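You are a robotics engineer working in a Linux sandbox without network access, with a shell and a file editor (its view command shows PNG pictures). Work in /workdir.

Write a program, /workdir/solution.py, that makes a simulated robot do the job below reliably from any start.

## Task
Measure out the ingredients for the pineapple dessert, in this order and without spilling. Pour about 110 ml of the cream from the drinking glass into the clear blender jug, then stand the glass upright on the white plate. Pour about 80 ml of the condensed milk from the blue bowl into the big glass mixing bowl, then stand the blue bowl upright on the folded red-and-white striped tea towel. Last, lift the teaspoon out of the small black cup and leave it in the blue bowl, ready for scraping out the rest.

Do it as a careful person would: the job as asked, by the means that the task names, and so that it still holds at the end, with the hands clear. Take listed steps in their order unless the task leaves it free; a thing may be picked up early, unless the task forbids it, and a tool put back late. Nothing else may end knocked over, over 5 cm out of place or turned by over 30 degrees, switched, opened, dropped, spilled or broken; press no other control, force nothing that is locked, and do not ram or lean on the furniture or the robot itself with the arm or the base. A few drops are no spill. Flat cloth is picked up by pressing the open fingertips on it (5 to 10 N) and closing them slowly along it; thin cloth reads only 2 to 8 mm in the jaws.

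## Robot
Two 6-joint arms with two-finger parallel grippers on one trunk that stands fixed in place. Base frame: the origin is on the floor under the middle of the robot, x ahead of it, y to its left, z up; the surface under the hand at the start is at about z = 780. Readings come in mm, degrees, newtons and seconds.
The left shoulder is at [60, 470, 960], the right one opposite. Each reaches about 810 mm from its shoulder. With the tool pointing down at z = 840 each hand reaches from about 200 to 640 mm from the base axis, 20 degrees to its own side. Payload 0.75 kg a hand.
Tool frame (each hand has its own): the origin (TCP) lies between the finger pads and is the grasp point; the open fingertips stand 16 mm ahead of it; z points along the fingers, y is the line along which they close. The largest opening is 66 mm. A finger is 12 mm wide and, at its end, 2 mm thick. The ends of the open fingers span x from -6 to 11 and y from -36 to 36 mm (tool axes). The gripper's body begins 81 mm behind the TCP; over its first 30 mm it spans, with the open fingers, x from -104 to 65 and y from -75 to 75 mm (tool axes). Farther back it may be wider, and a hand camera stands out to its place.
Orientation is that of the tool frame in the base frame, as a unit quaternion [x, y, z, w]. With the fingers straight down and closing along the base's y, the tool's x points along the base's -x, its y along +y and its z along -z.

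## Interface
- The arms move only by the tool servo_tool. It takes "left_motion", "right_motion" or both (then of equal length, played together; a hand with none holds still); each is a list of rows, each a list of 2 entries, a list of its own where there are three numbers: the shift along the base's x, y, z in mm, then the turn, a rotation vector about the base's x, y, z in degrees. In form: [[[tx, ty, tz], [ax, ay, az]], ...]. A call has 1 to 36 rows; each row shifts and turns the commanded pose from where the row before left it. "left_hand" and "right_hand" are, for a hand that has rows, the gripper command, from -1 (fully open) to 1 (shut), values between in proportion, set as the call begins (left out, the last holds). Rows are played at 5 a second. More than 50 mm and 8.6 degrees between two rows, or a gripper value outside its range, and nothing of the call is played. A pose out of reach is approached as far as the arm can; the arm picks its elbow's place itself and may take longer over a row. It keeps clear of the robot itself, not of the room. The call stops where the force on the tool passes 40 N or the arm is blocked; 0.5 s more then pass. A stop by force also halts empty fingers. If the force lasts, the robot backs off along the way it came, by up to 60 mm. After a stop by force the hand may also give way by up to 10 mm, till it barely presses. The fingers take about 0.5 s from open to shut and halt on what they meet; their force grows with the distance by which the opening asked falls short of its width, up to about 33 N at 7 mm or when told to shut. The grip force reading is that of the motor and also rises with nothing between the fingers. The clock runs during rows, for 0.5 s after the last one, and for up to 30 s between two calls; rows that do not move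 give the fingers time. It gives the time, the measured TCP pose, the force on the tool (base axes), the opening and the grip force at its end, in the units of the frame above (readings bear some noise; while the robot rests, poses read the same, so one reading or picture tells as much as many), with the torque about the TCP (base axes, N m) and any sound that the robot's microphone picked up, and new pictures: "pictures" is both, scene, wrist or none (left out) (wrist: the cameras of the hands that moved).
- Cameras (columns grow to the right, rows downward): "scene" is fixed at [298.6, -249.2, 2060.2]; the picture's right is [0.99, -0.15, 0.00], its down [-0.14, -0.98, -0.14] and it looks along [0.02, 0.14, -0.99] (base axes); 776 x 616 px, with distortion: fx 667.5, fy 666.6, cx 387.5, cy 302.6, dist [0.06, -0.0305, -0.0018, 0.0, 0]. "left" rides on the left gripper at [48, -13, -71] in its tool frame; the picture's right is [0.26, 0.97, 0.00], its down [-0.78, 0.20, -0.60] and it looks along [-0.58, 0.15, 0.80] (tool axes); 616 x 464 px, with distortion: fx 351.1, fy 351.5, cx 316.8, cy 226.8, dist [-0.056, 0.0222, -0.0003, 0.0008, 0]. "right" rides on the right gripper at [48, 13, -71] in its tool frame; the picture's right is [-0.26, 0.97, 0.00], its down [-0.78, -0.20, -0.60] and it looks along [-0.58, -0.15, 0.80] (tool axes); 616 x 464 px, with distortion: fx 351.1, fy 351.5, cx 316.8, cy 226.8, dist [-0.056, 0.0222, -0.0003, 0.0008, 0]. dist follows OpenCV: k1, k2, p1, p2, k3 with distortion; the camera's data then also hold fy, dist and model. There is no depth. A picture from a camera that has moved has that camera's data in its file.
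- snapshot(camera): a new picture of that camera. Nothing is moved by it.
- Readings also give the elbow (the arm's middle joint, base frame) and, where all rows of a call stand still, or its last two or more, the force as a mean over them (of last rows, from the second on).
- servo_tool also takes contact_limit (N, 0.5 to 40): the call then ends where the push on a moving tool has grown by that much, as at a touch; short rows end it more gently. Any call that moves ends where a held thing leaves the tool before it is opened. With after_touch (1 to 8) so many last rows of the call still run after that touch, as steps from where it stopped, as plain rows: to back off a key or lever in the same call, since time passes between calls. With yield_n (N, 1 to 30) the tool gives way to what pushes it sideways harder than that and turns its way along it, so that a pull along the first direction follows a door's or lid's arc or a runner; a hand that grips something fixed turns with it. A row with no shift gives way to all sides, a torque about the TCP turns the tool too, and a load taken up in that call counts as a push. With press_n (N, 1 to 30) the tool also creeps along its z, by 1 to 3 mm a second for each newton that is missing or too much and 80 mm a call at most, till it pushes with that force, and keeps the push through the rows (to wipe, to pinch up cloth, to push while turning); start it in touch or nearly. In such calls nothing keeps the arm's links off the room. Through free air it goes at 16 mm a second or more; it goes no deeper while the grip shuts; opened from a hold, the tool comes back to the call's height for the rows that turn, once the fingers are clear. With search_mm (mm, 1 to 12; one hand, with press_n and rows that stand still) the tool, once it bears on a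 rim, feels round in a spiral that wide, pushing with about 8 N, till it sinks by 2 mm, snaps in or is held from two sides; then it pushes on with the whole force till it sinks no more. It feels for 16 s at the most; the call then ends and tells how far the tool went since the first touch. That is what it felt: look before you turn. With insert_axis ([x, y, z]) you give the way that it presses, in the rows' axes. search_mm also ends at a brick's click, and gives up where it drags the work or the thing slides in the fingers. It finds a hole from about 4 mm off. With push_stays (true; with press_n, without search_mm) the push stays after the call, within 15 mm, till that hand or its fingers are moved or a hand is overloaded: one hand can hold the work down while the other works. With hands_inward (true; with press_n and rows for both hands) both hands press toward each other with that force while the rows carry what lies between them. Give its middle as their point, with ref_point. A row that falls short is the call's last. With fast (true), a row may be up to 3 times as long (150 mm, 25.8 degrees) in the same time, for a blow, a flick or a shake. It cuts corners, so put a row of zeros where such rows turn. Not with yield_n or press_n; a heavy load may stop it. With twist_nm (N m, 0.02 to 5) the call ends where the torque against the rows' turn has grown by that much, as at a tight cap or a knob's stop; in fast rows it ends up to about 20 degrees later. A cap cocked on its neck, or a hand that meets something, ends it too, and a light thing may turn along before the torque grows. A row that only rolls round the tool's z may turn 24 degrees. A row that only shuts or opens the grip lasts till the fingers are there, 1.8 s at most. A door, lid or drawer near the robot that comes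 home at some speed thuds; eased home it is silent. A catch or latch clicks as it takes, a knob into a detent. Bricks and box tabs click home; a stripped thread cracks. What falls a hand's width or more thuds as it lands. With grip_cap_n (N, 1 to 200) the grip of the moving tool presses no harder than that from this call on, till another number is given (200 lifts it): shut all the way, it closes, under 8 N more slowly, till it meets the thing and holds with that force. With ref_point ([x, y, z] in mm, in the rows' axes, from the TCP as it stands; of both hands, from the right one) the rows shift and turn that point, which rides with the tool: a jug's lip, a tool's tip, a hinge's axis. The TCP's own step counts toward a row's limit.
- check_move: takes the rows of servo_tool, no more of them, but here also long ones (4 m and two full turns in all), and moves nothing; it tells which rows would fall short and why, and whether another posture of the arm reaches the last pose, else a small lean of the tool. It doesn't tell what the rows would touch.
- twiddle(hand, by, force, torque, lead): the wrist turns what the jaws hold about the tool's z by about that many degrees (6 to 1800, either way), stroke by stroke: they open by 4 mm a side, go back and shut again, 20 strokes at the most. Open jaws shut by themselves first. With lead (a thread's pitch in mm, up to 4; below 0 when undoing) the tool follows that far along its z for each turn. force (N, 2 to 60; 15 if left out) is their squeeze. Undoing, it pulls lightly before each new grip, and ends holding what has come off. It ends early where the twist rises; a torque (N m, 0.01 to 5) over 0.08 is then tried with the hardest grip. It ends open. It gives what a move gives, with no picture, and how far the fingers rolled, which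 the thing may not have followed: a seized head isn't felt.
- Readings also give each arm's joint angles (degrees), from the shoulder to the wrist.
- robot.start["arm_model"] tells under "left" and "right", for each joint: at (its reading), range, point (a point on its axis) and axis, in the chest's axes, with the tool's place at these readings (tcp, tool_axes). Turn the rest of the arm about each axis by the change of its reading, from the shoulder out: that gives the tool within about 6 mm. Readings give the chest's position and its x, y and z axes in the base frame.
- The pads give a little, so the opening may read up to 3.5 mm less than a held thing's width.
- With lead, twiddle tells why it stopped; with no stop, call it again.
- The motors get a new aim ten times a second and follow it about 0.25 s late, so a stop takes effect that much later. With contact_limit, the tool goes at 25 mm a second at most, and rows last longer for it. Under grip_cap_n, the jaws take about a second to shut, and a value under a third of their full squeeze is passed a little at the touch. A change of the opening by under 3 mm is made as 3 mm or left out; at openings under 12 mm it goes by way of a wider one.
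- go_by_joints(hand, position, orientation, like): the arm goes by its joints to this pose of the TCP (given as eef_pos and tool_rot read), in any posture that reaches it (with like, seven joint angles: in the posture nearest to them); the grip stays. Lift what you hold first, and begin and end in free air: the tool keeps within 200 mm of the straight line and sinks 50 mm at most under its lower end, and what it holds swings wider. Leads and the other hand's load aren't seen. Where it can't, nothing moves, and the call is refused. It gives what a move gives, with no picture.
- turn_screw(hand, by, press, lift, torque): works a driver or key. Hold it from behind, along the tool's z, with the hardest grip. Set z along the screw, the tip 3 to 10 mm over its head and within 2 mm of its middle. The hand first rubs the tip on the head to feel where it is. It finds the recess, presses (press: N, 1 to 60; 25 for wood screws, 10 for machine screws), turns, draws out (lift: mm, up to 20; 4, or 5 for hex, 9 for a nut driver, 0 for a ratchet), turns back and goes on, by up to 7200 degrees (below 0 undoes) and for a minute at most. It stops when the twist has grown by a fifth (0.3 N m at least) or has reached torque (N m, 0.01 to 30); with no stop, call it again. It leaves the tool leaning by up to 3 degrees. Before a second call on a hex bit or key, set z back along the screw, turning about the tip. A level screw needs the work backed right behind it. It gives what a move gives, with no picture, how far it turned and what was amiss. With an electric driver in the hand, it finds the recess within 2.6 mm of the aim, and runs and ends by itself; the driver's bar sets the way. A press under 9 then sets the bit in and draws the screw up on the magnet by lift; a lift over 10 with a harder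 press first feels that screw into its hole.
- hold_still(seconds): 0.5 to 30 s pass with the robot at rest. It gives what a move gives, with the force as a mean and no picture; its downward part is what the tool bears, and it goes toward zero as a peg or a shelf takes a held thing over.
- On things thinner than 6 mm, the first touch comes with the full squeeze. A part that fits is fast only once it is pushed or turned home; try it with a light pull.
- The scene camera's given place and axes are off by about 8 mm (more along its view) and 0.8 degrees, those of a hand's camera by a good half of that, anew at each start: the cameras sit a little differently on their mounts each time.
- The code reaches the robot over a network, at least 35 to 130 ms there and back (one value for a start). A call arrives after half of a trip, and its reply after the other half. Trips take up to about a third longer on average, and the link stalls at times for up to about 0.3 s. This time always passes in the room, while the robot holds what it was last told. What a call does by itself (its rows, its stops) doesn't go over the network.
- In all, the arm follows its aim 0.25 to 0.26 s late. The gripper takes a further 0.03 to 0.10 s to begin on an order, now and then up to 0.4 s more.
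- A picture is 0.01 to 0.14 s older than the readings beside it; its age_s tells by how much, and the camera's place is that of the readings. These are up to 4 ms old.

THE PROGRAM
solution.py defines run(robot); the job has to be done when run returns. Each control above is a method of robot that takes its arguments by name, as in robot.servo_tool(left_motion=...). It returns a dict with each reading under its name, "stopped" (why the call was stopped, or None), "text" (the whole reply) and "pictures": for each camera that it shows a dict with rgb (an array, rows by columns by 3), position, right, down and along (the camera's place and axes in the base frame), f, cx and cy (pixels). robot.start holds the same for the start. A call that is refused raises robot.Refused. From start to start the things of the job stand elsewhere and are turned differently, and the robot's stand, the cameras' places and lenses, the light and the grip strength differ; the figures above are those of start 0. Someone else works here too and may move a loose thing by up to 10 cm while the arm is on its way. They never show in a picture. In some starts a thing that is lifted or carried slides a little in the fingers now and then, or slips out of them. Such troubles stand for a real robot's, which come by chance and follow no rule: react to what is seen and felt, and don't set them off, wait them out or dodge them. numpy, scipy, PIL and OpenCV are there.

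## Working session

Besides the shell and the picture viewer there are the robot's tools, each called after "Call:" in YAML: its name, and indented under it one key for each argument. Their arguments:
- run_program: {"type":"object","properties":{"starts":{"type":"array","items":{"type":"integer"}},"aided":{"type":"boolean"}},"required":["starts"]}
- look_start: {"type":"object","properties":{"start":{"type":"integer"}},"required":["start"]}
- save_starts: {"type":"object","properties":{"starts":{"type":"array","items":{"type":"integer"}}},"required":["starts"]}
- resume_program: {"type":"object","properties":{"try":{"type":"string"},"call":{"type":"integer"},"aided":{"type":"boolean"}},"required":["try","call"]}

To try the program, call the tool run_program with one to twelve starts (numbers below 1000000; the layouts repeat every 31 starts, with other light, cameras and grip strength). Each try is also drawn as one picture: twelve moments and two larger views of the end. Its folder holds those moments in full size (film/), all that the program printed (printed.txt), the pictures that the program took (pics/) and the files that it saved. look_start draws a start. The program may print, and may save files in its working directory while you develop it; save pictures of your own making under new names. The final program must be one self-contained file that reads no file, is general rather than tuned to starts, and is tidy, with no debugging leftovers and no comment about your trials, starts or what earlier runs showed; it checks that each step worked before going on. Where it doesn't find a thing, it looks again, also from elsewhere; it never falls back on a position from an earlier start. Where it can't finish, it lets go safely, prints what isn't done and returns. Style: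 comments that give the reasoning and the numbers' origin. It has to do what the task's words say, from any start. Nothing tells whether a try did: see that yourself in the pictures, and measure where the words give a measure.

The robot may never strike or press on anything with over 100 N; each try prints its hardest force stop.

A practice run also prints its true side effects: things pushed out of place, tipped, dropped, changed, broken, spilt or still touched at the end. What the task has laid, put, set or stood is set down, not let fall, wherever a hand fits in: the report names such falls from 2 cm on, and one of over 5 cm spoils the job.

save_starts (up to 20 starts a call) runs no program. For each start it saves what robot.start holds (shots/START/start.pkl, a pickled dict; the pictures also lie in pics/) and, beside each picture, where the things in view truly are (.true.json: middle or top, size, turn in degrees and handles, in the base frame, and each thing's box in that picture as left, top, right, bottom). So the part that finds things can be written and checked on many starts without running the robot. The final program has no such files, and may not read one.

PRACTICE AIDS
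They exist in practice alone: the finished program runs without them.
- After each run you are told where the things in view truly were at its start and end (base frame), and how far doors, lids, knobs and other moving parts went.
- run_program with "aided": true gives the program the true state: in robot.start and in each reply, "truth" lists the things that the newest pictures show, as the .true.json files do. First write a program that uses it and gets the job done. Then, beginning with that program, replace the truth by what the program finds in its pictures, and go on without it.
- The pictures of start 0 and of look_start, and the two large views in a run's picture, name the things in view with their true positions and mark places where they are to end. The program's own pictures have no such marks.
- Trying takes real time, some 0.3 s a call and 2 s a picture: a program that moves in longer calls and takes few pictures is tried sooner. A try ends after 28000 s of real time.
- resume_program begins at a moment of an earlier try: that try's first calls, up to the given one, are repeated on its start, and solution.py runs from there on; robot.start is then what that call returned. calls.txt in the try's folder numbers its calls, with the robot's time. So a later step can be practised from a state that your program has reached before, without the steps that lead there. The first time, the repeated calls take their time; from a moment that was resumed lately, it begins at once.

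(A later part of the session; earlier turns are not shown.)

```bash
cd /workdir/dev; ls; ls src; wc -l src/*; cat build.sh; cat src/a_geo.py src/b_eye.py
```

```text
base0.py
base1.py
bowl1.py
build.sh
c1.jpg
c2.jpg
c3.jpg
cal.py
cams.py
crop.jpg
crop.py
eye.py
feas.py
feas2.py
feas3.py
feas4.py
feas5.py
feas6.py
fing.py
geo.py
ids.sh
kin.py
lay.py
m0.jpg
m12.jpg
m24.jpg
mont.py
old
prof.py
pv.py
reg.pkl
reg.py
reg.txt
rv.py
s.jpg
s2.jpg
s3.jpg
sc1.pkl
sc1.py
sc2.py
sheet.py
simview.py
sp2.py
sp3.py
sp4.py
spsh.pkl
src
sv.py
t1.py
t10.py
t11.py
t12.py
t13.py
t14.py
t15.py
t16.py
t17.py
t18.py
t19.py
t2.py
t20.py
t21.py
t22.py
t23.py
t3.py
t4.py
t5.py
t6.py
t7.py
t8.py
t9.py
tr.py
tr.sh
util.py
v.py
vis0.py
x_cal.py
x_spoon1.py
z2.py
zoom.py
a_geo.py
b_eye.py
c_vessel.py
c_zspoon.py
d_hand.py
e_room.py
f_portion.py
g_spoon.py
y_run.py
z_dbg.py
  171 src/a_geo.py
  179 src/b_eye.py
  213 src/c_vessel.py
   63 src/c_zspoon.py
  149 src/d_hand.py
  115 src/e_room.py
  319 src/f_portion.py
  129 src/g_spoon.py
   29 src/y_run.py
   33 src/z_dbg.py
 1400 total
#!/bin/bash
cd /workdir/dev; cat src/[a-y]_*.py $@ src/z_dbg.py > ../solution.py; python3 -c "import ast;ast.parse(open('../solution.py').read())"
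import copy
from contextlib import suppress
from dataclasses import dataclass
from itertools import product

import cv2
import numpy as np
from numpy.linalg import inv, norm
from scipy import ndimage
from scipy.spatial.transform import Rotation

X, Y, Z = np.eye(3)
DEG = 180 / np.pi
TABLE = 780.0
WIDE, HALF_OPEN = 66, 33


class Trouble(Exception):
    """A step did not work out."""


class Dropped(Trouble):
    """What the hand held has left the fingers."""


class Unseen(Trouble):
    """A picture does not show what it should."""


def pose(p=(0, 0, 0), R=np.eye(3)):
    T = np.eye(4)
    T[:3, :3], T[:3, 3] = R, p
    return T


def turn(axis, degrees=1.0):
    return pose(R=cv2.Rodrigues(np.multiply(axis, degrees / DEG))[0])


def rotvec(T):
    return Rotation.from_matrix(T[:3, :3]).as_rotvec(degrees=True)


def apply(T, points):
    return np.asarray(points, float) @ T[:3, :3].T + T[:3, 3]


def unit(v):
    return v / max(norm(v), 1e-9)


def angle(a, b):
    return np.arctan2(norm(np.cross(a, b)), np.dot(a, b)) * DEG


def turn_onto(a, b):
    return turn(unit(np.cross(a, b)), angle(a, b))


def heading(degrees):
    return turn(Z, degrees)[:3, 0]


def raised(T, height):
    return pose(height * Z) @ T


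def upright(place, yaw):
    return pose(place) @ turn(Z, yaw)


def yaw_of(T):
    return np.arctan2(T[1, 0], T[0, 0]) * DEG


def step_between(A, B):
    """Shift and turn from pose A to pose B, in the base's axes."""
    return B[:3, 3] - A[:3, 3], rotvec(B @ inv(A))


def stepped(T, shift, rotation):
    return pose(T[:3, 3] + shift, (turn(rotation) @ T)[:3, :3])


def eased(n):
    """n fractions up to 1 that start and end slowly."""
    return (1 - np.cos(np.arange(1, n + 1) * np.pi / n)) / 2


def line(A, B, pace):
    """Poses from A to B; at most pace mm and pace / 5 degrees from one to the next."""
    shift, rotation = step_between(A, B)
    n = int(np.pi / 2 * max(norm(shift), 5 * norm(rotation)) / pace) + 1
    return [stepped(A, shift * s, rotation * s) for s in eased(n)]


def solve(misfit, x, outlier, rounds=4):
    """Gauss-Newton steps; errors larger than `outlier` count less and less."""
    for _ in range(rounds):
        errors = misfit(x)
        J = np.column_stack([(misfit(x + d) - errors) / 0.01 for d in 0.01 * np.eye(len(x))])
        weighted = J.T / (1 + (errors / outlier) ** 2)
        x = x - np.linalg.solve(weighted @ J, weighted @ errors)
    return x


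UPPER, FORE, WRIST, CRANK = 305.9, 300.0, 200.0, 11.31
JOINT_LOW = np.array([-175, -104, 33, -175, 15, -175])
JOINT_HIGH = np.array([175, 70, 178, 175, 126, 175])
SHOULDERS = {"left": np.array([60, 470, 960]), "right": np.array([60, -470, 960])}


def joints(side, T):
    w = T[:3, 3] - WRIST * T[:3, 2] - SHOULDERS[side]
    d = np.clip(norm(w), 50, UPPER + FORE - 0.01)
    base, rise = np.arctan2([w[1], w[2]], [w[0], norm(w[:2])]) * DEG
    a, b = (np.arccos((near**2 + d**2 - far**2) / (2 * near * d)) * DEG for near, far in ((UPPER, FORE), (FORE, UPPER)))
    x, y, z = ((turn(Z, base) @ turn(Y, b - rise))[:3, :3].T @ T[:3, :3]).T
    wrist = np.array([np.arctan2(z[1], -z[2]), np.arccos(np.clip(z[0], -1, 1)), np.arctan2(y[0], -x[0])]) * DEG
    return np.r_[base, 90 - rise - a - CRANK, a + b + CRANK, wrist]


def elbow_at(side, q):
    return SHOULDERS[side] + UPPER * (turn(Z, q[0]) @ turn(Y, q[1] + CRANK))[:3, 2]


def tool_at(side, q):
    forearm = turn(Z, q[0]) @ turn(Y, q[1] + q[2] - 90)
    z, y, x = (forearm @ turn(X, q[3]) @ turn(Y, q[4]) @ turn(X, q[5]))[:3, :3].T
    return pose(elbow_at(side, q) + FORE * forearm[:3, 0] + WRIST * z, np.column_stack([-x, y, z]))


def swing(side, A, B):
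    """Poses from A to B with all joints turning evenly."""
    a, b = joints(side, A), joints(side, B)
    n = int(max(np.abs(b - a).sum() / 6, norm(B[:3, 3] - A[:3, 3]) / 25)) + 1
    return [tool_at(side, a + (b - a) * (i + 1) / n) for i in range(n)]


def hand_balls(width):
    fingers = [(0, s * (width / 2 + y), z, r) for s in (1, -1) for y, z, r in ((2, 10, 7), (7, -12, 14), (16, -45, 26))]
    rail = [(0, y, -103, 30) for y in (-52, -25, 0, 25, 52)]
    return np.array(fingers + rail + [(-48, 0, -108, 30), (-82, 0, -108, 30), (48, 0, -88, 22), (0, 0, -150, 40), (0, 0, -200, 42)])


def gap(points, radii, obstacles):
    x, y, radius, foot, top = np.array(obstacles, float).T[..., None]
    beside = np.maximum(np.hypot(points[:, 0] - x, points[:, 1] - y) - radius, 0)
    above = np.maximum(np.maximum(points[:, 2] - top, foot - points[:, 2]), 0)
    return (np.hypot(beside, above) - radii).min()


def clearance(side, poses, obstacles, width, load=None):
    balls = hand_balls(width)
    if load is not None:
        balls = np.vstack([balls, np.column_stack([load, np.zeros(len(load))])])
    forearms = [np.linspace(apply(T, -WRIST * Z), elbow_at(side, joints(side, T)), 4)[1:] for T in poses]
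    points = np.vstack([apply(T, balls[:, :3]) for T in poses] + forearms)
    return gap(points, np.r_[np.tile(balls[:, 3], len(poses)), [45] * 3 * len(poses)], obstacles)


def joint_room(side, poses):
    q = np.array([joints(side, T) for T in poses])
    if np.abs(np.diff(q, axis=0)).max(initial=0) > 150:
        return -100
    return np.minimum(q - JOINT_LOW, JOINT_HIGH - q).min()


def merit(side, poses, obstacles, width, load=None):
    clear, room = clearance(side, poses, obstacles, width, load), joint_room(side, poses)
    return min(clear, 1.5 * room, 40) + 0.1 * min(clear, 45) + 0.1 * min(room, 35)


def mount_of(side):
    s = 1 if side == "right" else -1
    axes = [[-0.256 * s, -0.7757, -0.577], [0.9667, -0.2053 * s, -0.1526 * s], [0, -0.5967, 0.8024]]
    return pose((48, 12.7 * s, -71.5), Rotation.from_matrix(axes).as_matrix())


class Camera:
    """A picture with the pose T that it was taken from. Hidden pixels are NaN."""

    def __init__(self, picture):
        self.rgb = picture["rgb"].astype(np.float32)
        axes = np.column_stack([picture[k] for k in ("right", "down", "along")])
        self.T = pose(picture["position"], Rotation.from_matrix(axes).as_matrix())
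        self.f = np.array([picture["f"], picture.get("fy", picture["f"])])
        self.centre = np.array([picture["cx"], picture["cy"]])
        self.dist = picture.get("dist", np.zeros(5))

    def placed(self, T):
        other = copy.copy(self)
        other.T = T
        return other

    def seen_from(self, frame):
        return self.placed(inv(frame) @ self.T)

    def project(self, points):
        c = (points - self.T[:3, 3]) @ self.T[:3, :3]
        x, y = (np.clip(c[..., i] / np.maximum(c[..., 2], 1), -2, 2) for i in (0, 1))
        k1, k2, p1, p2, k3 = self.dist
        r2 = x * x + y * y
        g = 1 + r2 * (k1 + r2 * (k2 + r2 * k3))
        u = x * g + 2 * p1 * x * y + p2 * (r2 + 2 * x * x)
        v = y * g + 2 * p2 * x * y + p1 * (r2 + 2 * y * y)
        return np.stack([u, v], -1) * self.f + self.centre

    def across(self, points, ahead):
        """Pixels of a curve's points and its normals there; ahead: points a little farther along."""
        uv = self.project(points)
        d = self.project(ahead) - uv
        return uv, np.stack([d[..., 1], -d[..., 0]], -1) / (norm(d, axis=-1, keepdims=True) + 1e-9)

    def colours(self, uv):
        return cv2.remap(self.rgb, uv.astype(np.float32), None, cv2.INTER_LINEAR, borderValue=(np.nan,) * 3)

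    def hide(self, outlines):
        mask = np.zeros(self.rgb.shape[:2], np.uint8)
        for uv in outlines:
            cv2.fillConvexPoly(mask, cv2.convexHull(uv.astype(np.int32)), 1)
        self.rgb = np.where(cv2.dilate(mask, np.ones((7, 7)))[..., None], np.float32("nan"), self.rgb)


GREY = (1 / 3, 1 / 3, 1 / 3)


def find_edges(camera, uv, normals, span, mix):
    t = np.arange(-span - 3, span + 3.1, 0.25)
    profile = camera.colours(uv[:, None] + normals[:, None] * t[:, None])
    slope = 4 * ndimage.gaussian_filter1d(profile, 4, axis=1, order=1, truncate=2.5)
    response = norm(slope, axis=2) if mix is None else -slope @ mix
    response = np.nan_to_num(response, nan=-1e3)
    near = np.flatnonzero(np.abs(t) <= span)
    best = near[response[:, near].argmax(1)]
    a, b, c = (response[np.arange(len(uv)), best + k] for k in (-1, 0, 1))
    peak = (b > a) & (b >= c) & (np.minimum(a, c) > -1e3)
    at = t[best] + peak * 0.125 * (a - c) / np.minimum(a - 2 * b + c, -1e-6)
    return uv + normals * at[:, None], peak * b


FINGER = np.array([[14.0, 12.5, -11.6], [8.6, 0.2, 15.8], [-1.4, -0.2, 14.9], [-14.6, 3.4, -21.6]])


def on_fingers(points, width):
    return [((points + [0, width / 2, 0]) * [1, s, 1])[::s] for s in (1, -1)]


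def fit_mount(side, camera, width):
    edges = [(a, b, n) for c in on_fingers(FINGER, width) for a, b, n in zip(c, c[1:], (14, 4, 14))]
    P = np.vstack([np.linspace(a, b, n + 2)[1:-1] for a, b, n in edges])
    ahead = P + np.vstack([np.tile((b - a) / 100, (n, 1)) for a, b, n in edges])
    nominal = mount_of(side)

    def mounted(x):
        return camera.placed(pose(x[:3]) @ nominal @ turn(x[3:]))

    shifts = np.mgrid[-12:13, -12:13, -12:13].reshape(3, -1).T
    uv, normals = camera.placed(nominal).across(P - shifts[:, None], ahead - shifts[:, None])
    outer, inner = (np.log(camera.colours(uv + s * normals).sum(-1) + 30) for s in (-3, 3))
    x = np.r_[shifts[np.nan_to_num(np.clip(outer - inner, -0.6, 0.6)).mean(1).argmax()], 0.0, 0, 0]
    for span in (5, 2):
        uv, normals = mounted(x).across(P, ahead)
        found, strength = find_edges(camera, uv, normals, span, GREY)
        weights = normals * (strength > 2)[:, None] / 0.3
        x = solve(lambda x: np.r_[((mounted(x).project(P) - found) * weights).sum(1), x[:3] / 5, x[3:] / 0.4], x, span)
    return mounted(x).T


AROUND = np.arange(120) * 2 * np.pi / 120


def ring(radius, z=0.0, a=AROUND):
    return np.stack(np.broadcast_arrays(radius * np.cos(a), radius * np.sin(a), z), -1)


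def finger_outlines(camera, width):
    wedge = np.vstack([FINGER, 2 * FINGER[0] - FINGER[1], 1.8 * FINGER[3] - 0.8 * FINGER[2]])
    root = np.vstack([ring(28, y, AROUND[::5])[:, [0, 2, 1]] + [-2, 0, -51] for y in (11, 28)])
    roots = [camera.project(P) for P in on_fingers(root, width)]
    return [camera.project(P) for P in on_fingers(wedge, width)] + [np.vstack([uv, uv + [0, 500]]) for uv in roots]


LIGHT, BLUE, RED = range(3)


def shades(rgb):
    r, g, b = np.moveaxis(np.log(rgb + 8), -1, 0)
    return np.log(rgb.mean(-1) + 8), b - r, r - g


def match(camera, pattern, centre, reach, step, in_view):
    pad = int(max(max(sum(pairs, ())) for _, _, pairs, _ in pattern) / step) + 2
    nx, ny = np.ceil(np.broadcast_to(reach, 2) / step).astype(int)
    grid = centre + step * np.moveaxis(np.mgrid[-nx - pad : nx + pad + 1, -ny - pad : ny + pad + 1, :1], 0, -1)[:, :, 0]
    plans = {z: shades(camera.colours(camera.project(grid + z * Z))) for z in {term[0] for term in pattern}}

    def shifted(plan, dx, dy):
        move = np.array([[1, 0, pad + dy / step], [0, 1, pad + dx / step]])
        return cv2.warpAffine(plan, move, (2 * ny + 1, 2 * nx + 1), flags=cv2.INTER_LINEAR | cv2.WARP_INVERSE_MAP)

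    spokes = ring(1, a=AROUND[::3])[:, :2]
    votes = cast = 0
    for z, shade, pairs, full in pattern:
        for spoke in spokes:
            at = {r: shifted(plans[z][shade], *(r * spoke)) for r in set(sum(pairs, ()))}
            vote = np.clip(np.min([at[more] - at[less] for more, less in pairs], 0) / full, -1, 1)
            votes, cast = votes + np.nan_to_num(vote), cast + np.isfinite(vote)
    score = votes / np.maximum(cast, in_view * len(spokes) * len(pattern))
    best = np.unravel_index(score.argmax(), score.shape)
    blobs = ndimage.label(score >= score[best] - 0.06)[0]
    return grid[pad:-pad, pad:-pad][blobs == blobs[best]].mean(0), score[best]


@dataclass(eq=False)
class Thing:
    name: str
    top: float
    pattern: list
    solids: list
    in_view: float = 0.45

    @property
    def radius(self):
        return max(solid[0] for solid in self.solids)


GLASS = Thing("drinking glass", 872, [(0, LIGHT, ((43, 38.3), (33.5, 38.3)), 0.06), (-42, BLUE, ((27, 42),), 0.12), (-42, LIGHT, ((27, 42),), 0.15)], [(40, 780, 872)])
JUG = Thing("blender jug", 1001, [(0, LIGHT, ((80, 73.5),), 0.25), (0, BLUE, ((73.5, 80),), 0.15), (-209, BLUE, ((39, 53),), 0.25)], [(62, 780, 880), (78, 880, 1001)])
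PLATE = Thing("white plate", 800, [(0, BLUE, ((94, 105),), 0.3), (0, LIGHT, ((94, 105),), 0.2), (0, BLUE, ((70, 110),), 0.3)], [(100, 780, 800)])
BOWL = Thing("blue bowl", 841, [(0, BLUE, ((62, 72),), 0.8), (0, BLUE, ((62, 35),), 0.8)], [(67, 780, 841)])
MIXING_BOWL = Thing("mixing bowl", 881, [(0, LIGHT, ((120, 112),), 0.08), (-98, LIGHT, ((38, 50),), 0.06), (-98, LIGHT, ((68, 56),), 0.04)], [(95, 780, 830), (115, 830, 881)])
TOWEL = Thing("tea towel", 798, [(0, RED, ((r, 122),), 0.5) for r in (30, 55, 76)], [(105, 780, 799)], in_view=0.9)
CUP = Thing("black cup", 836, [(0, LIGHT, ((41, 29),), 0.6), (0, LIGHT, ((41, 15),), 0.6), (0, RED, ((41, 25),), 0.15)], [(35, 780, 836), (70, 850, 890)])
PAN = Thing("saucepan", 878, [(0, BLUE, ((93, 102),), 0.25), (0, LIGHT, ((93, 86),), 0.2)], [(98, 780, 882)])
THINGS = [GLASS, JUG, PLATE, BOWL, MIXING_BOWL, TOWEL, CUP]


def jug_handle(camera, axis):
    a = AROUND[:, None]

    def light(radius, z, aside=0):
        return shades(camera.colours(camera.project(axis + ring(np.array(radius), z, a + aside / DEG))))[LIGHT]

    radii = np.arange(100, 121, 2)
    spot = np.minimum(light(radii, -14, -9), light(radii, -14, 9)) - light(radii, -14)
    radii = np.arange(80, 88)
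    spout = np.minimum(light(radii + 5, 0, 180), np.minimum(light(radii, 0, 160), light(radii, 0, 200))) - light(radii, 0, 180)
    score = sum(np.nan_to_num(np.clip(cue, 0, 0.6)).max(1) for cue in (spot, spout))
    return AROUND[ndimage.gaussian_filter1d(score, 1, mode="wrap").argmax()] * DEG
```

```bash
cd /workdir/dev; cat src/c_vessel.py src/c_zspoon.py
```

```text
@dataclass
class Vessel:
    thing: Thing
    side: str
    receiver: Thing
    stand: Thing
    stand_z: float
    millilitres: float
    rim: float
    foot: float
    depths: tuple
    radii: tuple
    rim_mix: tuple
    clear: bool
    band: tuple
    beside: tuple
    pool_mix: tuple
    grip_radius: float
    grip_depth: float
    play: float
    flare: float
    lip: float
    yaws: range
    look_from: float
    run_off: float
    least_overlap: float

    @property
    def height(self):
        return self.thing.top - TABLE

    def inside(self, depth):
        return np.interp(depth, self.depths, self.radii)

    def volume(self, level):
        depth = np.linspace(level, self.depths[-1], 100)
        return np.mean(np.pi * self.inside(depth) ** 2) * (depth[-1] - level) / 1000

    def tilt_keeping(self, volume):
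        tilts = np.arange(1.0, 90)
        depth = np.linspace(0, self.depths[-1], 200)
        r = self.inside(depth)
        chord = np.clip((r[0] - depth / np.tan(tilts / DEG)[:, None]) / r, -1, 1)
        kept = (r**2 * (np.arccos(chord) - chord * np.sqrt(1 - chord**2))).mean(1) * depth[-1] / 1000
        return np.interp(-volume, -kept, tilts)

    def shore(self, level, slope, a=AROUND):
        depth = level
        for _ in range(5):
            depth = level - self.inside(depth) * (slope[0] * np.cos(a) + slope[1] * np.sin(a))
        return ring(self.inside(depth), -depth, a)

    def outline(self):
        return np.vstack([ring(r, -self.height * s, AROUND[::8]) for s, r in zip((0, 0.5, 1), np.linspace(self.rim + 1, self.foot, 3))])

    def grip(self, lift=0.0):
        downward = pose(R=np.column_stack([Y, X, -Z]))
        return pose(-self.grip_radius * X) @ turn(Y, -self.flare) @ pose((lift - self.grip_depth) * Z) @ downward @ turn(Y, 35)


CREAM = Vessel(
    GLASS, "right", JUG, PLATE, stand_z=789, millilitres=110, rim=37.3, foot=35, depths=(0, 84), radii=(37.7, 33.3),
    rim_mix=(0.7, 0, -0.3), clear=True, band=(37.6, 38.8), beside=(35, 41.5), pool_mix=None,
    grip_radius=37, grip_depth=10, play=3, flare=0, lip=-25, yaws=range(-35, 41, 5), look_from=175, run_off=6, least_overlap=13,
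)
MILK = Vessel(
    BOWL, "left", MIXING_BOWL, TOWEL, stand_z=798, millilitres=80, rim=66.5, foot=42, depths=(0, 22.5, 33, 54), radii=(64, 55.6, 50.3, 38),
    rim_mix=(-1, 0, 1), clear=False, band=(65,), beside=(68,), pool_mix=(1, 0, -0.3),
    grip_radius=64, grip_depth=13, play=0.25, flare=20, lip=0, yaws=range(-90, 21, 5), look_from=230, run_off=10, least_overlap=17,
)


@dataclass
class Sighting:
    """A vessel's pose, its level and the vertical, and how much of rim and shore bears them out."""

    V: np.ndarray
    level: float
    up: np.ndarray
    rim_share: float
    pool_share: float


def seen_inside(vessel, camera, points):
    """Which of these points on the wall face the camera with their inner side."""
    flare = (vessel.inside(-points[:, 2] - 2) - vessel.inside(2 - points[:, 2])) / 4
    to_camera = camera.T[:3, 3] - points
    inward = -(to_camera[:, :2] * points[:, :2]).sum(1) / norm(points[:, :2], axis=1)
    return (inward + flare * to_camera[:, 2]) / norm(to_camera, axis=1) > 0.06 + 0.4 * flare


def rim_votes(vessel, camera, poses, a):
    """For each pose and each point round the rim: from -1 to 1, how much it looks like the rim.

    Both rims are darker or bluer than what lies beside them, even where the glass's catches the light.
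    """

    def at(radius):
        points = ring(radius, a=a) @ poses[:, :3, :3].transpose(0, 2, 1) + poses[:, None, :3, 3]
        light, blue, _ = shades(camera.colours(camera.project(points)))
        return blue - light

    band, beside = (np.fmax.reduce([at(radius) for radius in radii]) for radii in (vessel.band, vessel.beside))
    return np.nan_to_num(np.clip((band - beside) / 0.5, -1, 1))


def find_rim(vessel, camera, V, about, spread):
    """Search round the pose V: many trial poses, shifted and turned in the frame `about` by up to
    spread, of which the best are tried again with less scatter."""
    random = np.random.default_rng(0)
    x = random.uniform(-1, 1, (8000, 6))
    for scatter in (0.2, 0.12, 0.06, 0.03, 0):
        moves = np.tile(np.eye(4), (len(x), 1, 1))
        moves[:, :3, 3], moves[:, :3, :3] = (x * spread)[:, :3], Rotation.from_rotvec((x * spread)[:, 3:], degrees=True).as_matrix()
        poses = about @ moves @ inv(about) @ V
        order = np.argsort(0.02 * (x**2).sum(1) - rim_votes(vessel, camera, poses, AROUND[::3]).mean(1))
        x = np.repeat(x[order[:50]], 40, axis=0) + scatter * random.normal(size=(2000, 6)) * (np.arange(2000) % 40 > 0)[:, None]
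    return poses[order[0]]


def fit_vessel(vessel, camera, V, up, level, standing, shift=0):
    """Fit rim and, if level is given, shore to the edges in the picture; the shore starts moved by shift.

    The unknowns are the vessel's shift and tilt, the level, and the pool's slope in the vessel.
    """

    def placed(x):
        return V @ pose(x[:3]) @ turn([x[3], x[4], 0])

    def slope(x):
        return x[6:] / DEG * (not standing)

    def curves(x, a=AROUND):
        return [ring(vessel.rim, 0.0, a)] + ([vessel.shore(x[5], slope(x), a)] if level else [])

    def off_level(x):
        u = up @ placed(x)[:3, :3]
        return (u[:2] / u[2] + slope(x)) * DEG * bool(standing or level)

    def off_pads(x):  # the pads' middle plane lies 2.8 mm inside the rim's edge
        _, _, lean, aside = placed(x)[1]
        return (aside - vessel.rim * np.sqrt(1 - lean**2) + 2.8) / vessel.play * (not standing)

    x = np.r_[np.zeros(5), level or 0, 0, 0]
    x[6:] = -off_level(x)
    guess = x.copy()
    pixels_per_mm = camera.f[0] / norm(V[:3, 3] - camera.T[:3, 3])
    for span in np.maximum(np.array([2, 1.2, 0.7, 0.5]) * pixels_per_mm, 2):
        eye, edges = camera.seen_from(placed(x)), []
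        looks = [(vessel.rim_mix, 0, vessel.clear), (vessel.pool_mix, shift, False)]
        for points, ahead, (mix, moved, all_round) in zip(curves(x), curves(x, AROUND + 0.01), looks):
            uv, normals = eye.across(points + moved, ahead + moved)
            found, strength = find_edges(eye, uv, -normals, span, mix)
            good = strength > max(2.0, 0.2 * np.percentile(strength, 90))
            good &= seen_inside(vessel, eye, points - 2 * Z) | all_round
            edges.append((found, normals * good[:, None], good))

        def misfit(x):  # edges in pixels, and what was expected in units of its likely error
            eye = camera.seen_from(placed(x))
            off_edges = [((eye.project(P) - found) * normals).sum(1) for P, (found, normals, _) in zip(curves(x), edges)]
            return np.concatenate(off_edges + [(x - guess) / P_GUESS, off_level(x) / (P_STAND if standing else P_LEVEL), [off_pads(x) * P_PAD]])

        outlier = np.r_[[span / 4] * len(AROUND) * len(edges), [np.inf] * 11]
        x, shift = solve(misfit, solve(misfit, x, 8 * outlier, 2), outlier), 0
    borne_out = np.array([good for _, _, good in edges]) & (np.abs(misfit(x)[:-11].reshape(len(edges), -1)) < 1)
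    borne_out[0] &= rim_votes(vessel, camera, placed(x)[None], AROUND)[0] > 0.2
    return Sighting(placed(x), x[5], unit(placed(x)[:3, :3] @ np.r_[-slope(x), 1]), *np.r_[borne_out.mean(1), 0][:2])
P_GUESS, P_STAND, P_LEVEL, P_PAD = 10, 3, 1, 0.5


def find_shore(vessel, camera, V, up, levels):
    """The level, and a shift for the uncertain tilt, at which a pool of even colour ends in an edge."""
    eye = camera.seen_from(V)
    u = up @ V[:3, :3]
    shifts = np.mgrid[-8:9, -8:9, :1].reshape(3, -1).T[:, None]
    best = (-np.inf, levels[0], np.zeros(3))
    for level in np.arange(*levels):
        points = vessel.shore(level, -u[:2] / u[2], AROUND[::2])
        points = points[seen_inside(vessel, eye, points)]
        if not len(points):
            continue
        core, inner, outer = (eye.colours(eye.project(points * [k, k, 1] + shifts)) for k in (0.8, 0.975, 1.025))
        contrast = norm(inner - outer, axis=2) if vessel.pool_mix is None else (inner - outer) @ vessel.pool_mix
        uneven = np.nan_to_num(norm(inner - core, axis=2)) - 10
        score = np.nan_to_num(np.clip(contrast / 30, -1, 1) - np.clip(uneven / 30, 0, 1)).sum(1)
        best = max(best, (score.max(), level, shifts[score.argmax(), 0]), key=lambda b: b[0])
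    return best[1:]


def sight_vessel(vessel, camera, V, up, standing, levels=None):
    """Find a vessel expected at V and, if a range of levels is given, its level; all in the tool frame."""
    if standing:
        centre, _ = max((match(camera.seen_from(V), vessel.thing.pattern, z * Z, 130, 2, 1) for z in range(-16, 17, 4)), key=lambda m: m[1])
        fits = [fit_vessel(vessel, camera, find_rim(vessel, camera, G, G, (10, 10, 16, 3, 3, 0)), up, None, True) for G in (V, V @ pose(centre))]
        seen = max(fits, key=lambda fit: fit.rim_share)
    else:  # it can slide between the pads and swivel about them, but hardly leave their plane
        seen = fit_vessel(vessel, camera, find_rim(vessel, camera, V, np.eye(4), (10, 2, 10, 6, 16, 6)), up, None, False)
    if levels is None:
        return seen
    levels = max(levels[0], 14), min(levels[1], vessel.depths[-1] - 2)
    level, shift = find_shore(vessel, camera, seen.V, up, levels)
    seen = fit_vessel(vessel, camera, seen.V, up, level, standing, shift)
    if angle(seen.up, up) > 10 or not levels[0] - 2 < seen.level < levels[1] + 2:
        seen.pool_share = 0
    return seen


def squared(V):
    """A held vessel's pose in the tool frame, spun so that the fingers are at its -x."""
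    x, y, _ = -inv(V)[:3, 3]
    return V @ turn(Z, np.arctan2(y, x) * DEG)


# The spoon's frame has its origin at the end of the handle, z along the handle toward the head, and
# x out of its upper face. The spoon is 140 mm long; BELLY is the point of the head that it rests on.
BELLY = np.array([-12, 0, 135])
SPOON = np.array([(0, 0, 50), (0, 0, 75), (0, 0, 100), (-5, 15, 120), (-5, -15, 120), BELLY])


def spoon_pose(belly, bearing, slope):
    """The spoon with its handle pointing along the heading `bearing` and rising by `slope`."""
    return upright(belly, bearing) @ turn(Y, -slope) @ pose(R=np.column_stack([Z, Y, -X])) @ pose(-BELLY)


def handle_outline(margin=0.0):
    """Up one edge of the handle, round its end and down the other."""
    z, a = np.arange(4.0, 61, 3), np.linspace(-1.2, 1.2, 9)
    half = np.interp(z, (4, 12, 22, 35, 50, 64), (4.25, 4.35, 4.25, 3.95, 3.3, 2.4)) + margin
    y, z = np.r_[-half[::-1], half[0] * np.sin(a), half], np.r_[z[::-1], 4 - (4 + margin) * np.cos(a), z]
    return np.column_stack([np.interp(z, (0, 16, 26, 50, 64), (0, -2.5, -2.4, -0.5, 0)), y, z])  # the end curls up


def swung(S, bearing):
    """The spoon turned about the vertical through the end of its handle."""
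    return stepped(S, 0, bearing * Z)


def find_spoon(camera, poses, reach, step):
    """The best of these poses, shifted level by up to reach: steel is bluer than the wood round it."""
    n = int(reach / step)
    shifts = step * np.mgrid[-n : n + 1, -n : n + 1, :1].reshape(3, -1).T[:, None]
    outer = handle_outline(3.5)[::2]
    inner = np.maximum(outer * [1, 0, 1], (-9, 0, 4))
    best = (-1, poses[0])
    for S in poses:
        on, off = (shades(camera.colours(camera.project(apply(S, points) + shifts)))[BLUE] for points in (inner, outer))
        votes = np.nan_to_num(np.clip((on - off) / 0.3, -1, 1))
        score = np.minimum(votes, votes[:, ::-1]).mean(1)  # both sides have to agree
        best = max(best, (score.max(), pose(shifts[score.argmax(), 0]) @ S), key=lambda b: b[0])
    return best


def fit_spoon(camera, S):
    """Fit the handle's outline to its edges; its width in the picture gives its distance."""
    points = handle_outline()
    ahead = points + np.gradient(points, axis=0) / 100

    def eye(x):
        return camera.seen_from(pose(x[:3]) @ swung(S, x[3]))

    x = np.zeros(4)
    for span in (12, 6, 3, 2):
        uv, normals = eye(x).across(points, ahead)
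        normals *= np.sign(((uv - uv.mean(0)) * normals).sum())
        found, strength = find_edges(camera, uv, normals, span, (-1, 0, 1))
        weights = normals * (strength > 3)[:, None]
        x = solve(lambda x: np.r_[((eye(x).project(points) - found) * weights).sum(1), x / 5], x, np.r_[[span / 2] * len(points), [np.inf] * 4])
    return pose(x[:3]) @ swung(S, x[3])


def crosses_rim(camera):
    """Whether something breaks the blue rim for 4 degrees, as the handle does; camera in the bowl's frame."""
    blue = shades(camera.colours(camera.project(ring(np.array([[62], [64], [66]]), a=np.arange(360) / DEG))))[BLUE].max(0)
    return ndimage.minimum_filter1d(blue < 0.4 * np.nanmedian(blue), 4, mode="wrap").any()
```

```bash
cd /workdir/dev; cat src/d_hand.py src/e_room.py
```

```text
SIGHT = unit(np.array([0, -0.27, 1]))  # in a hand camera's axes, just clear of the fingertips


class Hand:
    """One arm with its gripper and camera.

    aim is the pose last commanded and reading the pose that the motors report; the soft joints
    leave the two up to 25 mm apart. lean turns the reading into the fingers' true direction.
    """

    def __init__(self, robot, side):
        self.robot, self.side = robot, side
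        self.held = None  # points on what the fingers hold, in the tool frame
        self.lean = np.eye(4)
        self.note(robot.start)
        self.aim = self.reading
        self.mount = fit_mount(side, Camera(robot.start["pictures"][side]), self.width)

    def note(self, reply):
        rotation = Rotation.from_quat(reply[self.side + "_tool_rot"]).as_matrix()
        self.reading = pose(reply[self.side + "_eef_pos"], rotation)
        self.width = reply[self.side + "_width"]
        self.push = reply[self.side + "_ft_force"][2]
        stopped = reply.get("stopped") or ""
        if stopped:
            self.aim = self.reading
        # Empty jaws shut to 0; the thinnest thing held, the bowl's wall, reads 3 mm.
        if self.held is not None and (self.width < 1 or "left the tool" in stopped):
            self.held = None
            raise Dropped(f"the load slipped out of the {self.side} hand")
        if stopped:
            raise Trouble(f"the {self.side} arm stopped: {stopped}")

    @property
    def at(self):
        return self.reading @ self.lean

    @property
    def up(self):
        """The vertical, in the tool frame."""
        return self.at[2, :3]

    def level_by(self, up):
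        self.lean = turn_onto(up, self.reading[2, :3])

    def play(self, aims, opening=None, still=0):
        """Command these poses, five a second, then rest for `still` rows."""
        steps = [self.aim]
        for aim in aims:
            start = steps[-1]
            shift, rotation = step_between(start, aim)
            n = int(max(norm(shift) / 45, norm(rotation) / 8)) + 1  # a row may be 50 mm and 8.6 degrees
            steps += [stepped(start, shift * (k + 1) / n, rotation * (k + 1) / n) for k in range(n)]
        steps += steps[-1:] * still
        for first in range(0, len(steps) - 1, 36):
            part = steps[first : first + 37]
            order = {self.side + "_motion": [np.array(step_between(a, b)).tolist() for a, b in zip(part, part[1:])]}
            if opening is not None:
                order[self.side + "_hand"] = 1 - 2 * opening / WIDE
            reply = self.robot.servo_tool(**order)
            self.aim = part[-1]
            self.note(reply)

    def follow(self, poses, **options):
        """Take the fingers through these poses, aiming beyond them by the present sag."""
        shift, rotation = step_between(self.at, self.aim @ self.lean)
        # A lag beyond what the load can explain comes from a contact and must not wind up.
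        shift, rotation = unit(shift) * min(norm(shift), 40), unit(rotation) * min(norm(rotation), 9)
        aims = [stepped(T, shift, rotation) @ inv(self.lean) for T in poses]
        self.play(line(self.aim, aims[0], 35) + aims[1:], **options)

    def trace(self, poses, **options):
        """Like follow, but the distance from the first pose fades out on the way."""
        shift, rotation = step_between(poses[0], self.at)
        self.follow([stepped(T, shift * s, rotation * s) for T, s in zip(poses[1:], 1 - eased(len(poses) - 1))], **options)

    def reach(self, goal, pace, within, **options):
        """Go straight to goal and correct until within so many mm and half as many degrees."""
        for _ in range(4):
            self.follow(line(self.at, goal, pace), still=1, **options)
            shift, rotation = step_between(self.at, goal)
            if norm(shift) < within and norm(rotation) < within / 2:
                break

    def view(self, T, target, distance):
        """The pose, turned like T, that shows target just above the fingertips in the picture."""
        return pose(target - T[:3, :3] @ apply(self.mount, distance * SIGHT), T[:3, :3])

    def close_in(self, T, grip, sight, name):
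        """Bring the open fingers round the thing at T in stages, looking again at each.

        grip(back) is the tool's pose in the thing's frame, that far short of the grip;
        sight(T) gives the thing's pose from a new picture. Returns its last pose.
        """
        # Half open, the jaws have 12 mm to spare on each side once they are astride.
        for back, slack in ((55, 25), (30, 12), (0, 12), (0, 9), (0, 7)):
            self.reach(T @ grip(back), 20, 5 if back > 30 else 2, opening=HALF_OPEN)
            T = sight(T)
            miss = norm(step_between(self.at, T @ grip(back))[0])
            log("miss", back, miss, T[:3, 3])
            if miss > slack:
                raise Trouble(f"the {name} is no longer where it was")
            if not back and miss < 3:
                break
        return T

    def shut_on(self, name, outline):
        self.play([], opening=0, still=6)
        if self.width < 1.5:
            raise Trouble(f"the fingers missed the {name}")
        self.held = outline

    def lower_until_borne(self, depth):
        """Sink in small steps until something takes the weight, by `depth` mm at most."""
        pushes = []
        for _ in range(int(depth / 2.5)):
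            self.play([raised(self.aim, -2.5)], still=1)
            pushes.append(self.push)
            log("down", self.at[2, 3], self.push, self.aim[2, 3] - self.reading[2, 3])
            # Friction shows as a steady push of several newtons; a contact adds 3 N for each mm.
            if self.push > max(min(pushes[-5:]) + 9, 12):
                return
        raise Trouble("nothing took the weight")

    def release(self):
        """Open in two stages, so that a finger inside a vessel does not shove it."""
        self.held = None
        for opening in (20, HALF_OPEN):
            if self.width < opening - 3:
                self.play([], opening=opening, still=3)

    def wait(self, seconds):
        self.note(self.robot.hold_still(seconds=seconds))

    def look(self):
        """A picture from the hand's camera, placed in the tool frame, without the fingers."""
        camera = Camera(self.robot.snapshot(camera=self.side)["pictures"][self.side]).placed(self.mount)
        camera.hide(finger_outlines(camera, self.width))
        return camera

    def bulk(self, T):
        """Centres and radii of balls that cover arm, hand and load with the tool at T."""
        balls = hand_balls(self.width)
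        elbow = elbow_at(self.side, joints(self.side, T))
        arm = np.vstack([np.linspace(apply(T, -WRIST * Z), elbow, 8), np.linspace(elbow, SHOULDERS[self.side], 8)])
        load = np.empty((0, 3)) if self.held is None else apply(T, self.held)
        return np.vstack([apply(T, balls[:, :3]), arm, load]), np.r_[balls[:, 3], [45] * len(arm), [12] * len(load)]


class Room:
    """Where the things stand, and ways for an empty hand among them."""

    def __init__(self, robot):
        self.robot = robot
        self.hands = {side: Hand(robot, side) for side in SHOULDERS}
        self.places = {}  # the middle of each thing's top
        self.handle = 0.0  # heading of the jug's handle
        self.scene_error = np.zeros(3)

    def scene(self):
        """A picture from the fixed camera, without the arms and what they hold."""
        camera = Camera(self.robot.snapshot(camera="scene")["pictures"]["scene"]).seen_from(pose(self.scene_error))
        for hand in self.hands.values():
            camera.hide([camera.project(centre + ring(radius + 10, a=AROUND[::8])) for centre, radius in zip(*hand.bulk(hand.at))])
        return camera

    def correct(self, error):
        """The fixed camera's pose is off; shift it, and all it has shown, to agree with a hand."""
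        self.scene_error = self.scene_error + error
        self.places = {thing: place - error for thing, place in self.places.items()}

    def spot(self, camera, things, in_view=0.8):
        """Note where the picture shows these things, and return those that it does not show."""
        missing = []
        for thing in things:
            # The whole reach of the arms at first; later a thing can be 10 cm from where it was.
            centre, reach = (self.places[thing], 130) if thing in self.places else (np.array([460, -60, thing.top]), (340, 580))
            place, score = match(camera, thing.pattern, centre, reach, 2, in_view)
            log("spot", thing.name, place, score)
            if score < 0.5:
                missing.append(thing)
                continue
            self.places[thing] = place
            if thing is JUG and in_view >= 0.8:
                self.handle = jug_handle(camera, place)
        return missing

    def views(self):
        """Pictures to search: the fixed camera's first, then with an arm elsewhere and through its camera."""
        yield self.scene()
        if all(hand.held is None for hand in self.hands.values()):
            for bearing, hand in product((0, -35, 60), self.hands.values()):
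                self.park(hand, bearing)
                cameras = self.scene(), hand.look().seen_from(inv(hand.at))
                self.park(hand)
                yield from cameras

    def survey(self, things):
        for camera in self.views():
            things = self.spot(camera, things)
            if not things:
                return
        raise Unseen("cannot find the " + ", the ".join(thing.name for thing in things))

    def obstacles(self, *left_out):
        """Upright cylinders (x, y, radius, foot, top), beginning with the table and the robot's stand."""
        solids = [(0, 0, 5000, 0, TABLE), (-1820, 0, 2000, 0, 835)]
        for thing, place in self.places.items():
            if thing in left_out:
                continue
            solids += [(*place[:2], radius, foot, top + place[2] - thing.top) for radius, foot, top in thing.solids]
            if thing is JUG:  # handle and spout
                solids += [(*(place + r * heading(self.handle))[:2], 16, foot, JUG.top) for r, foot in ((108, 880), (85, 860), (-70, 950))]
        return solids

    def travel(self, hand, goal, opening=WIDE):
        """Take an empty hand to goal: up, over with all joints turning evenly, and down."""
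        start, goal = hand.aim, goal @ inv(hand.lean)
        ways = []
        for rise, fall in product((0, 50, 100, 160), repeat=2):
            A, B = raised(start, rise), raised(goal, fall)
            if all(joint_room(hand.side, [T]) > 0 for T, height in ((A, rise), (B, fall)) if height):
                way = line(start, A, 35) + swing(hand.side, A, B) + line(B, goal, 35)
                onward = [T for T in way if norm(step_between(start, T)[0]) > 30] + [goal]
                clear = clearance(hand.side, onward, self.obstacles(), opening)
                ways.append((min(clear, 60) - (rise + fall) / 20, clear, way))
        _, clear, way = max(ways, key=lambda w: w[0])
        log("travel", clear)
        if clear < 0:
            raise Trouble(f"no free way for the {hand.side} hand")
        hand.play(way, opening=opening, still=1)

    def carry(self, hand, goal, obstacles):
        """Take a loaded hand to goal in straight lines: up, over and down, by the way with the most room."""
        start, rotation = hand.at, step_between(hand.at, goal)[1]
        top = max(start[2, 3], goal[2, 3])

        def corners(aside, turned, extra):
            return [raised(T, top + extra - T[2, 3]) for T in (stepped(start, aside, turned * rotation), goal)] + [goal]

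        def merit_of(option):
            ends = corners(*option)
            way = [T for A, B in zip([start] + ends, ends) for T in line(A, B, 45)]
            return merit(hand.side, way[1:], obstacles, hand.width, hand.held) - norm(option[0]) / 30 - option[2] / 20

        asides = [np.zeros(3)] + [r * heading(a) for r in (40, 90) for a in range(0, 360, 45)]
        option = max(product(asides, (0, 0.5), (0, 40, 100)), key=merit_of)
        log("carry", option, merit_of(option))
        for corner in corners(*option):
            if norm(np.r_[step_between(hand.at, corner)]) > 12:
                hand.reach(corner, 16, 12)  # 80 mm/s, eased in and out, hardly stirs a liquid

    def park(self, hand, bearing=35):
        """Fold the arm up, 130 mm above the jug's height and turned outward, off the things."""
        outward = 1 if hand.side == "left" else -1
        self.travel(hand, tool_at(hand.side, [bearing * outward, -15, 95, 0, 100, 0]))

    def withdraw(self, hand):
        """Let go and rise out of whatever the fingers are in, then park."""
        hand.release()
        hand.reach(raised(hand.at, 70), 10, 15)
        self.park(hand)
```

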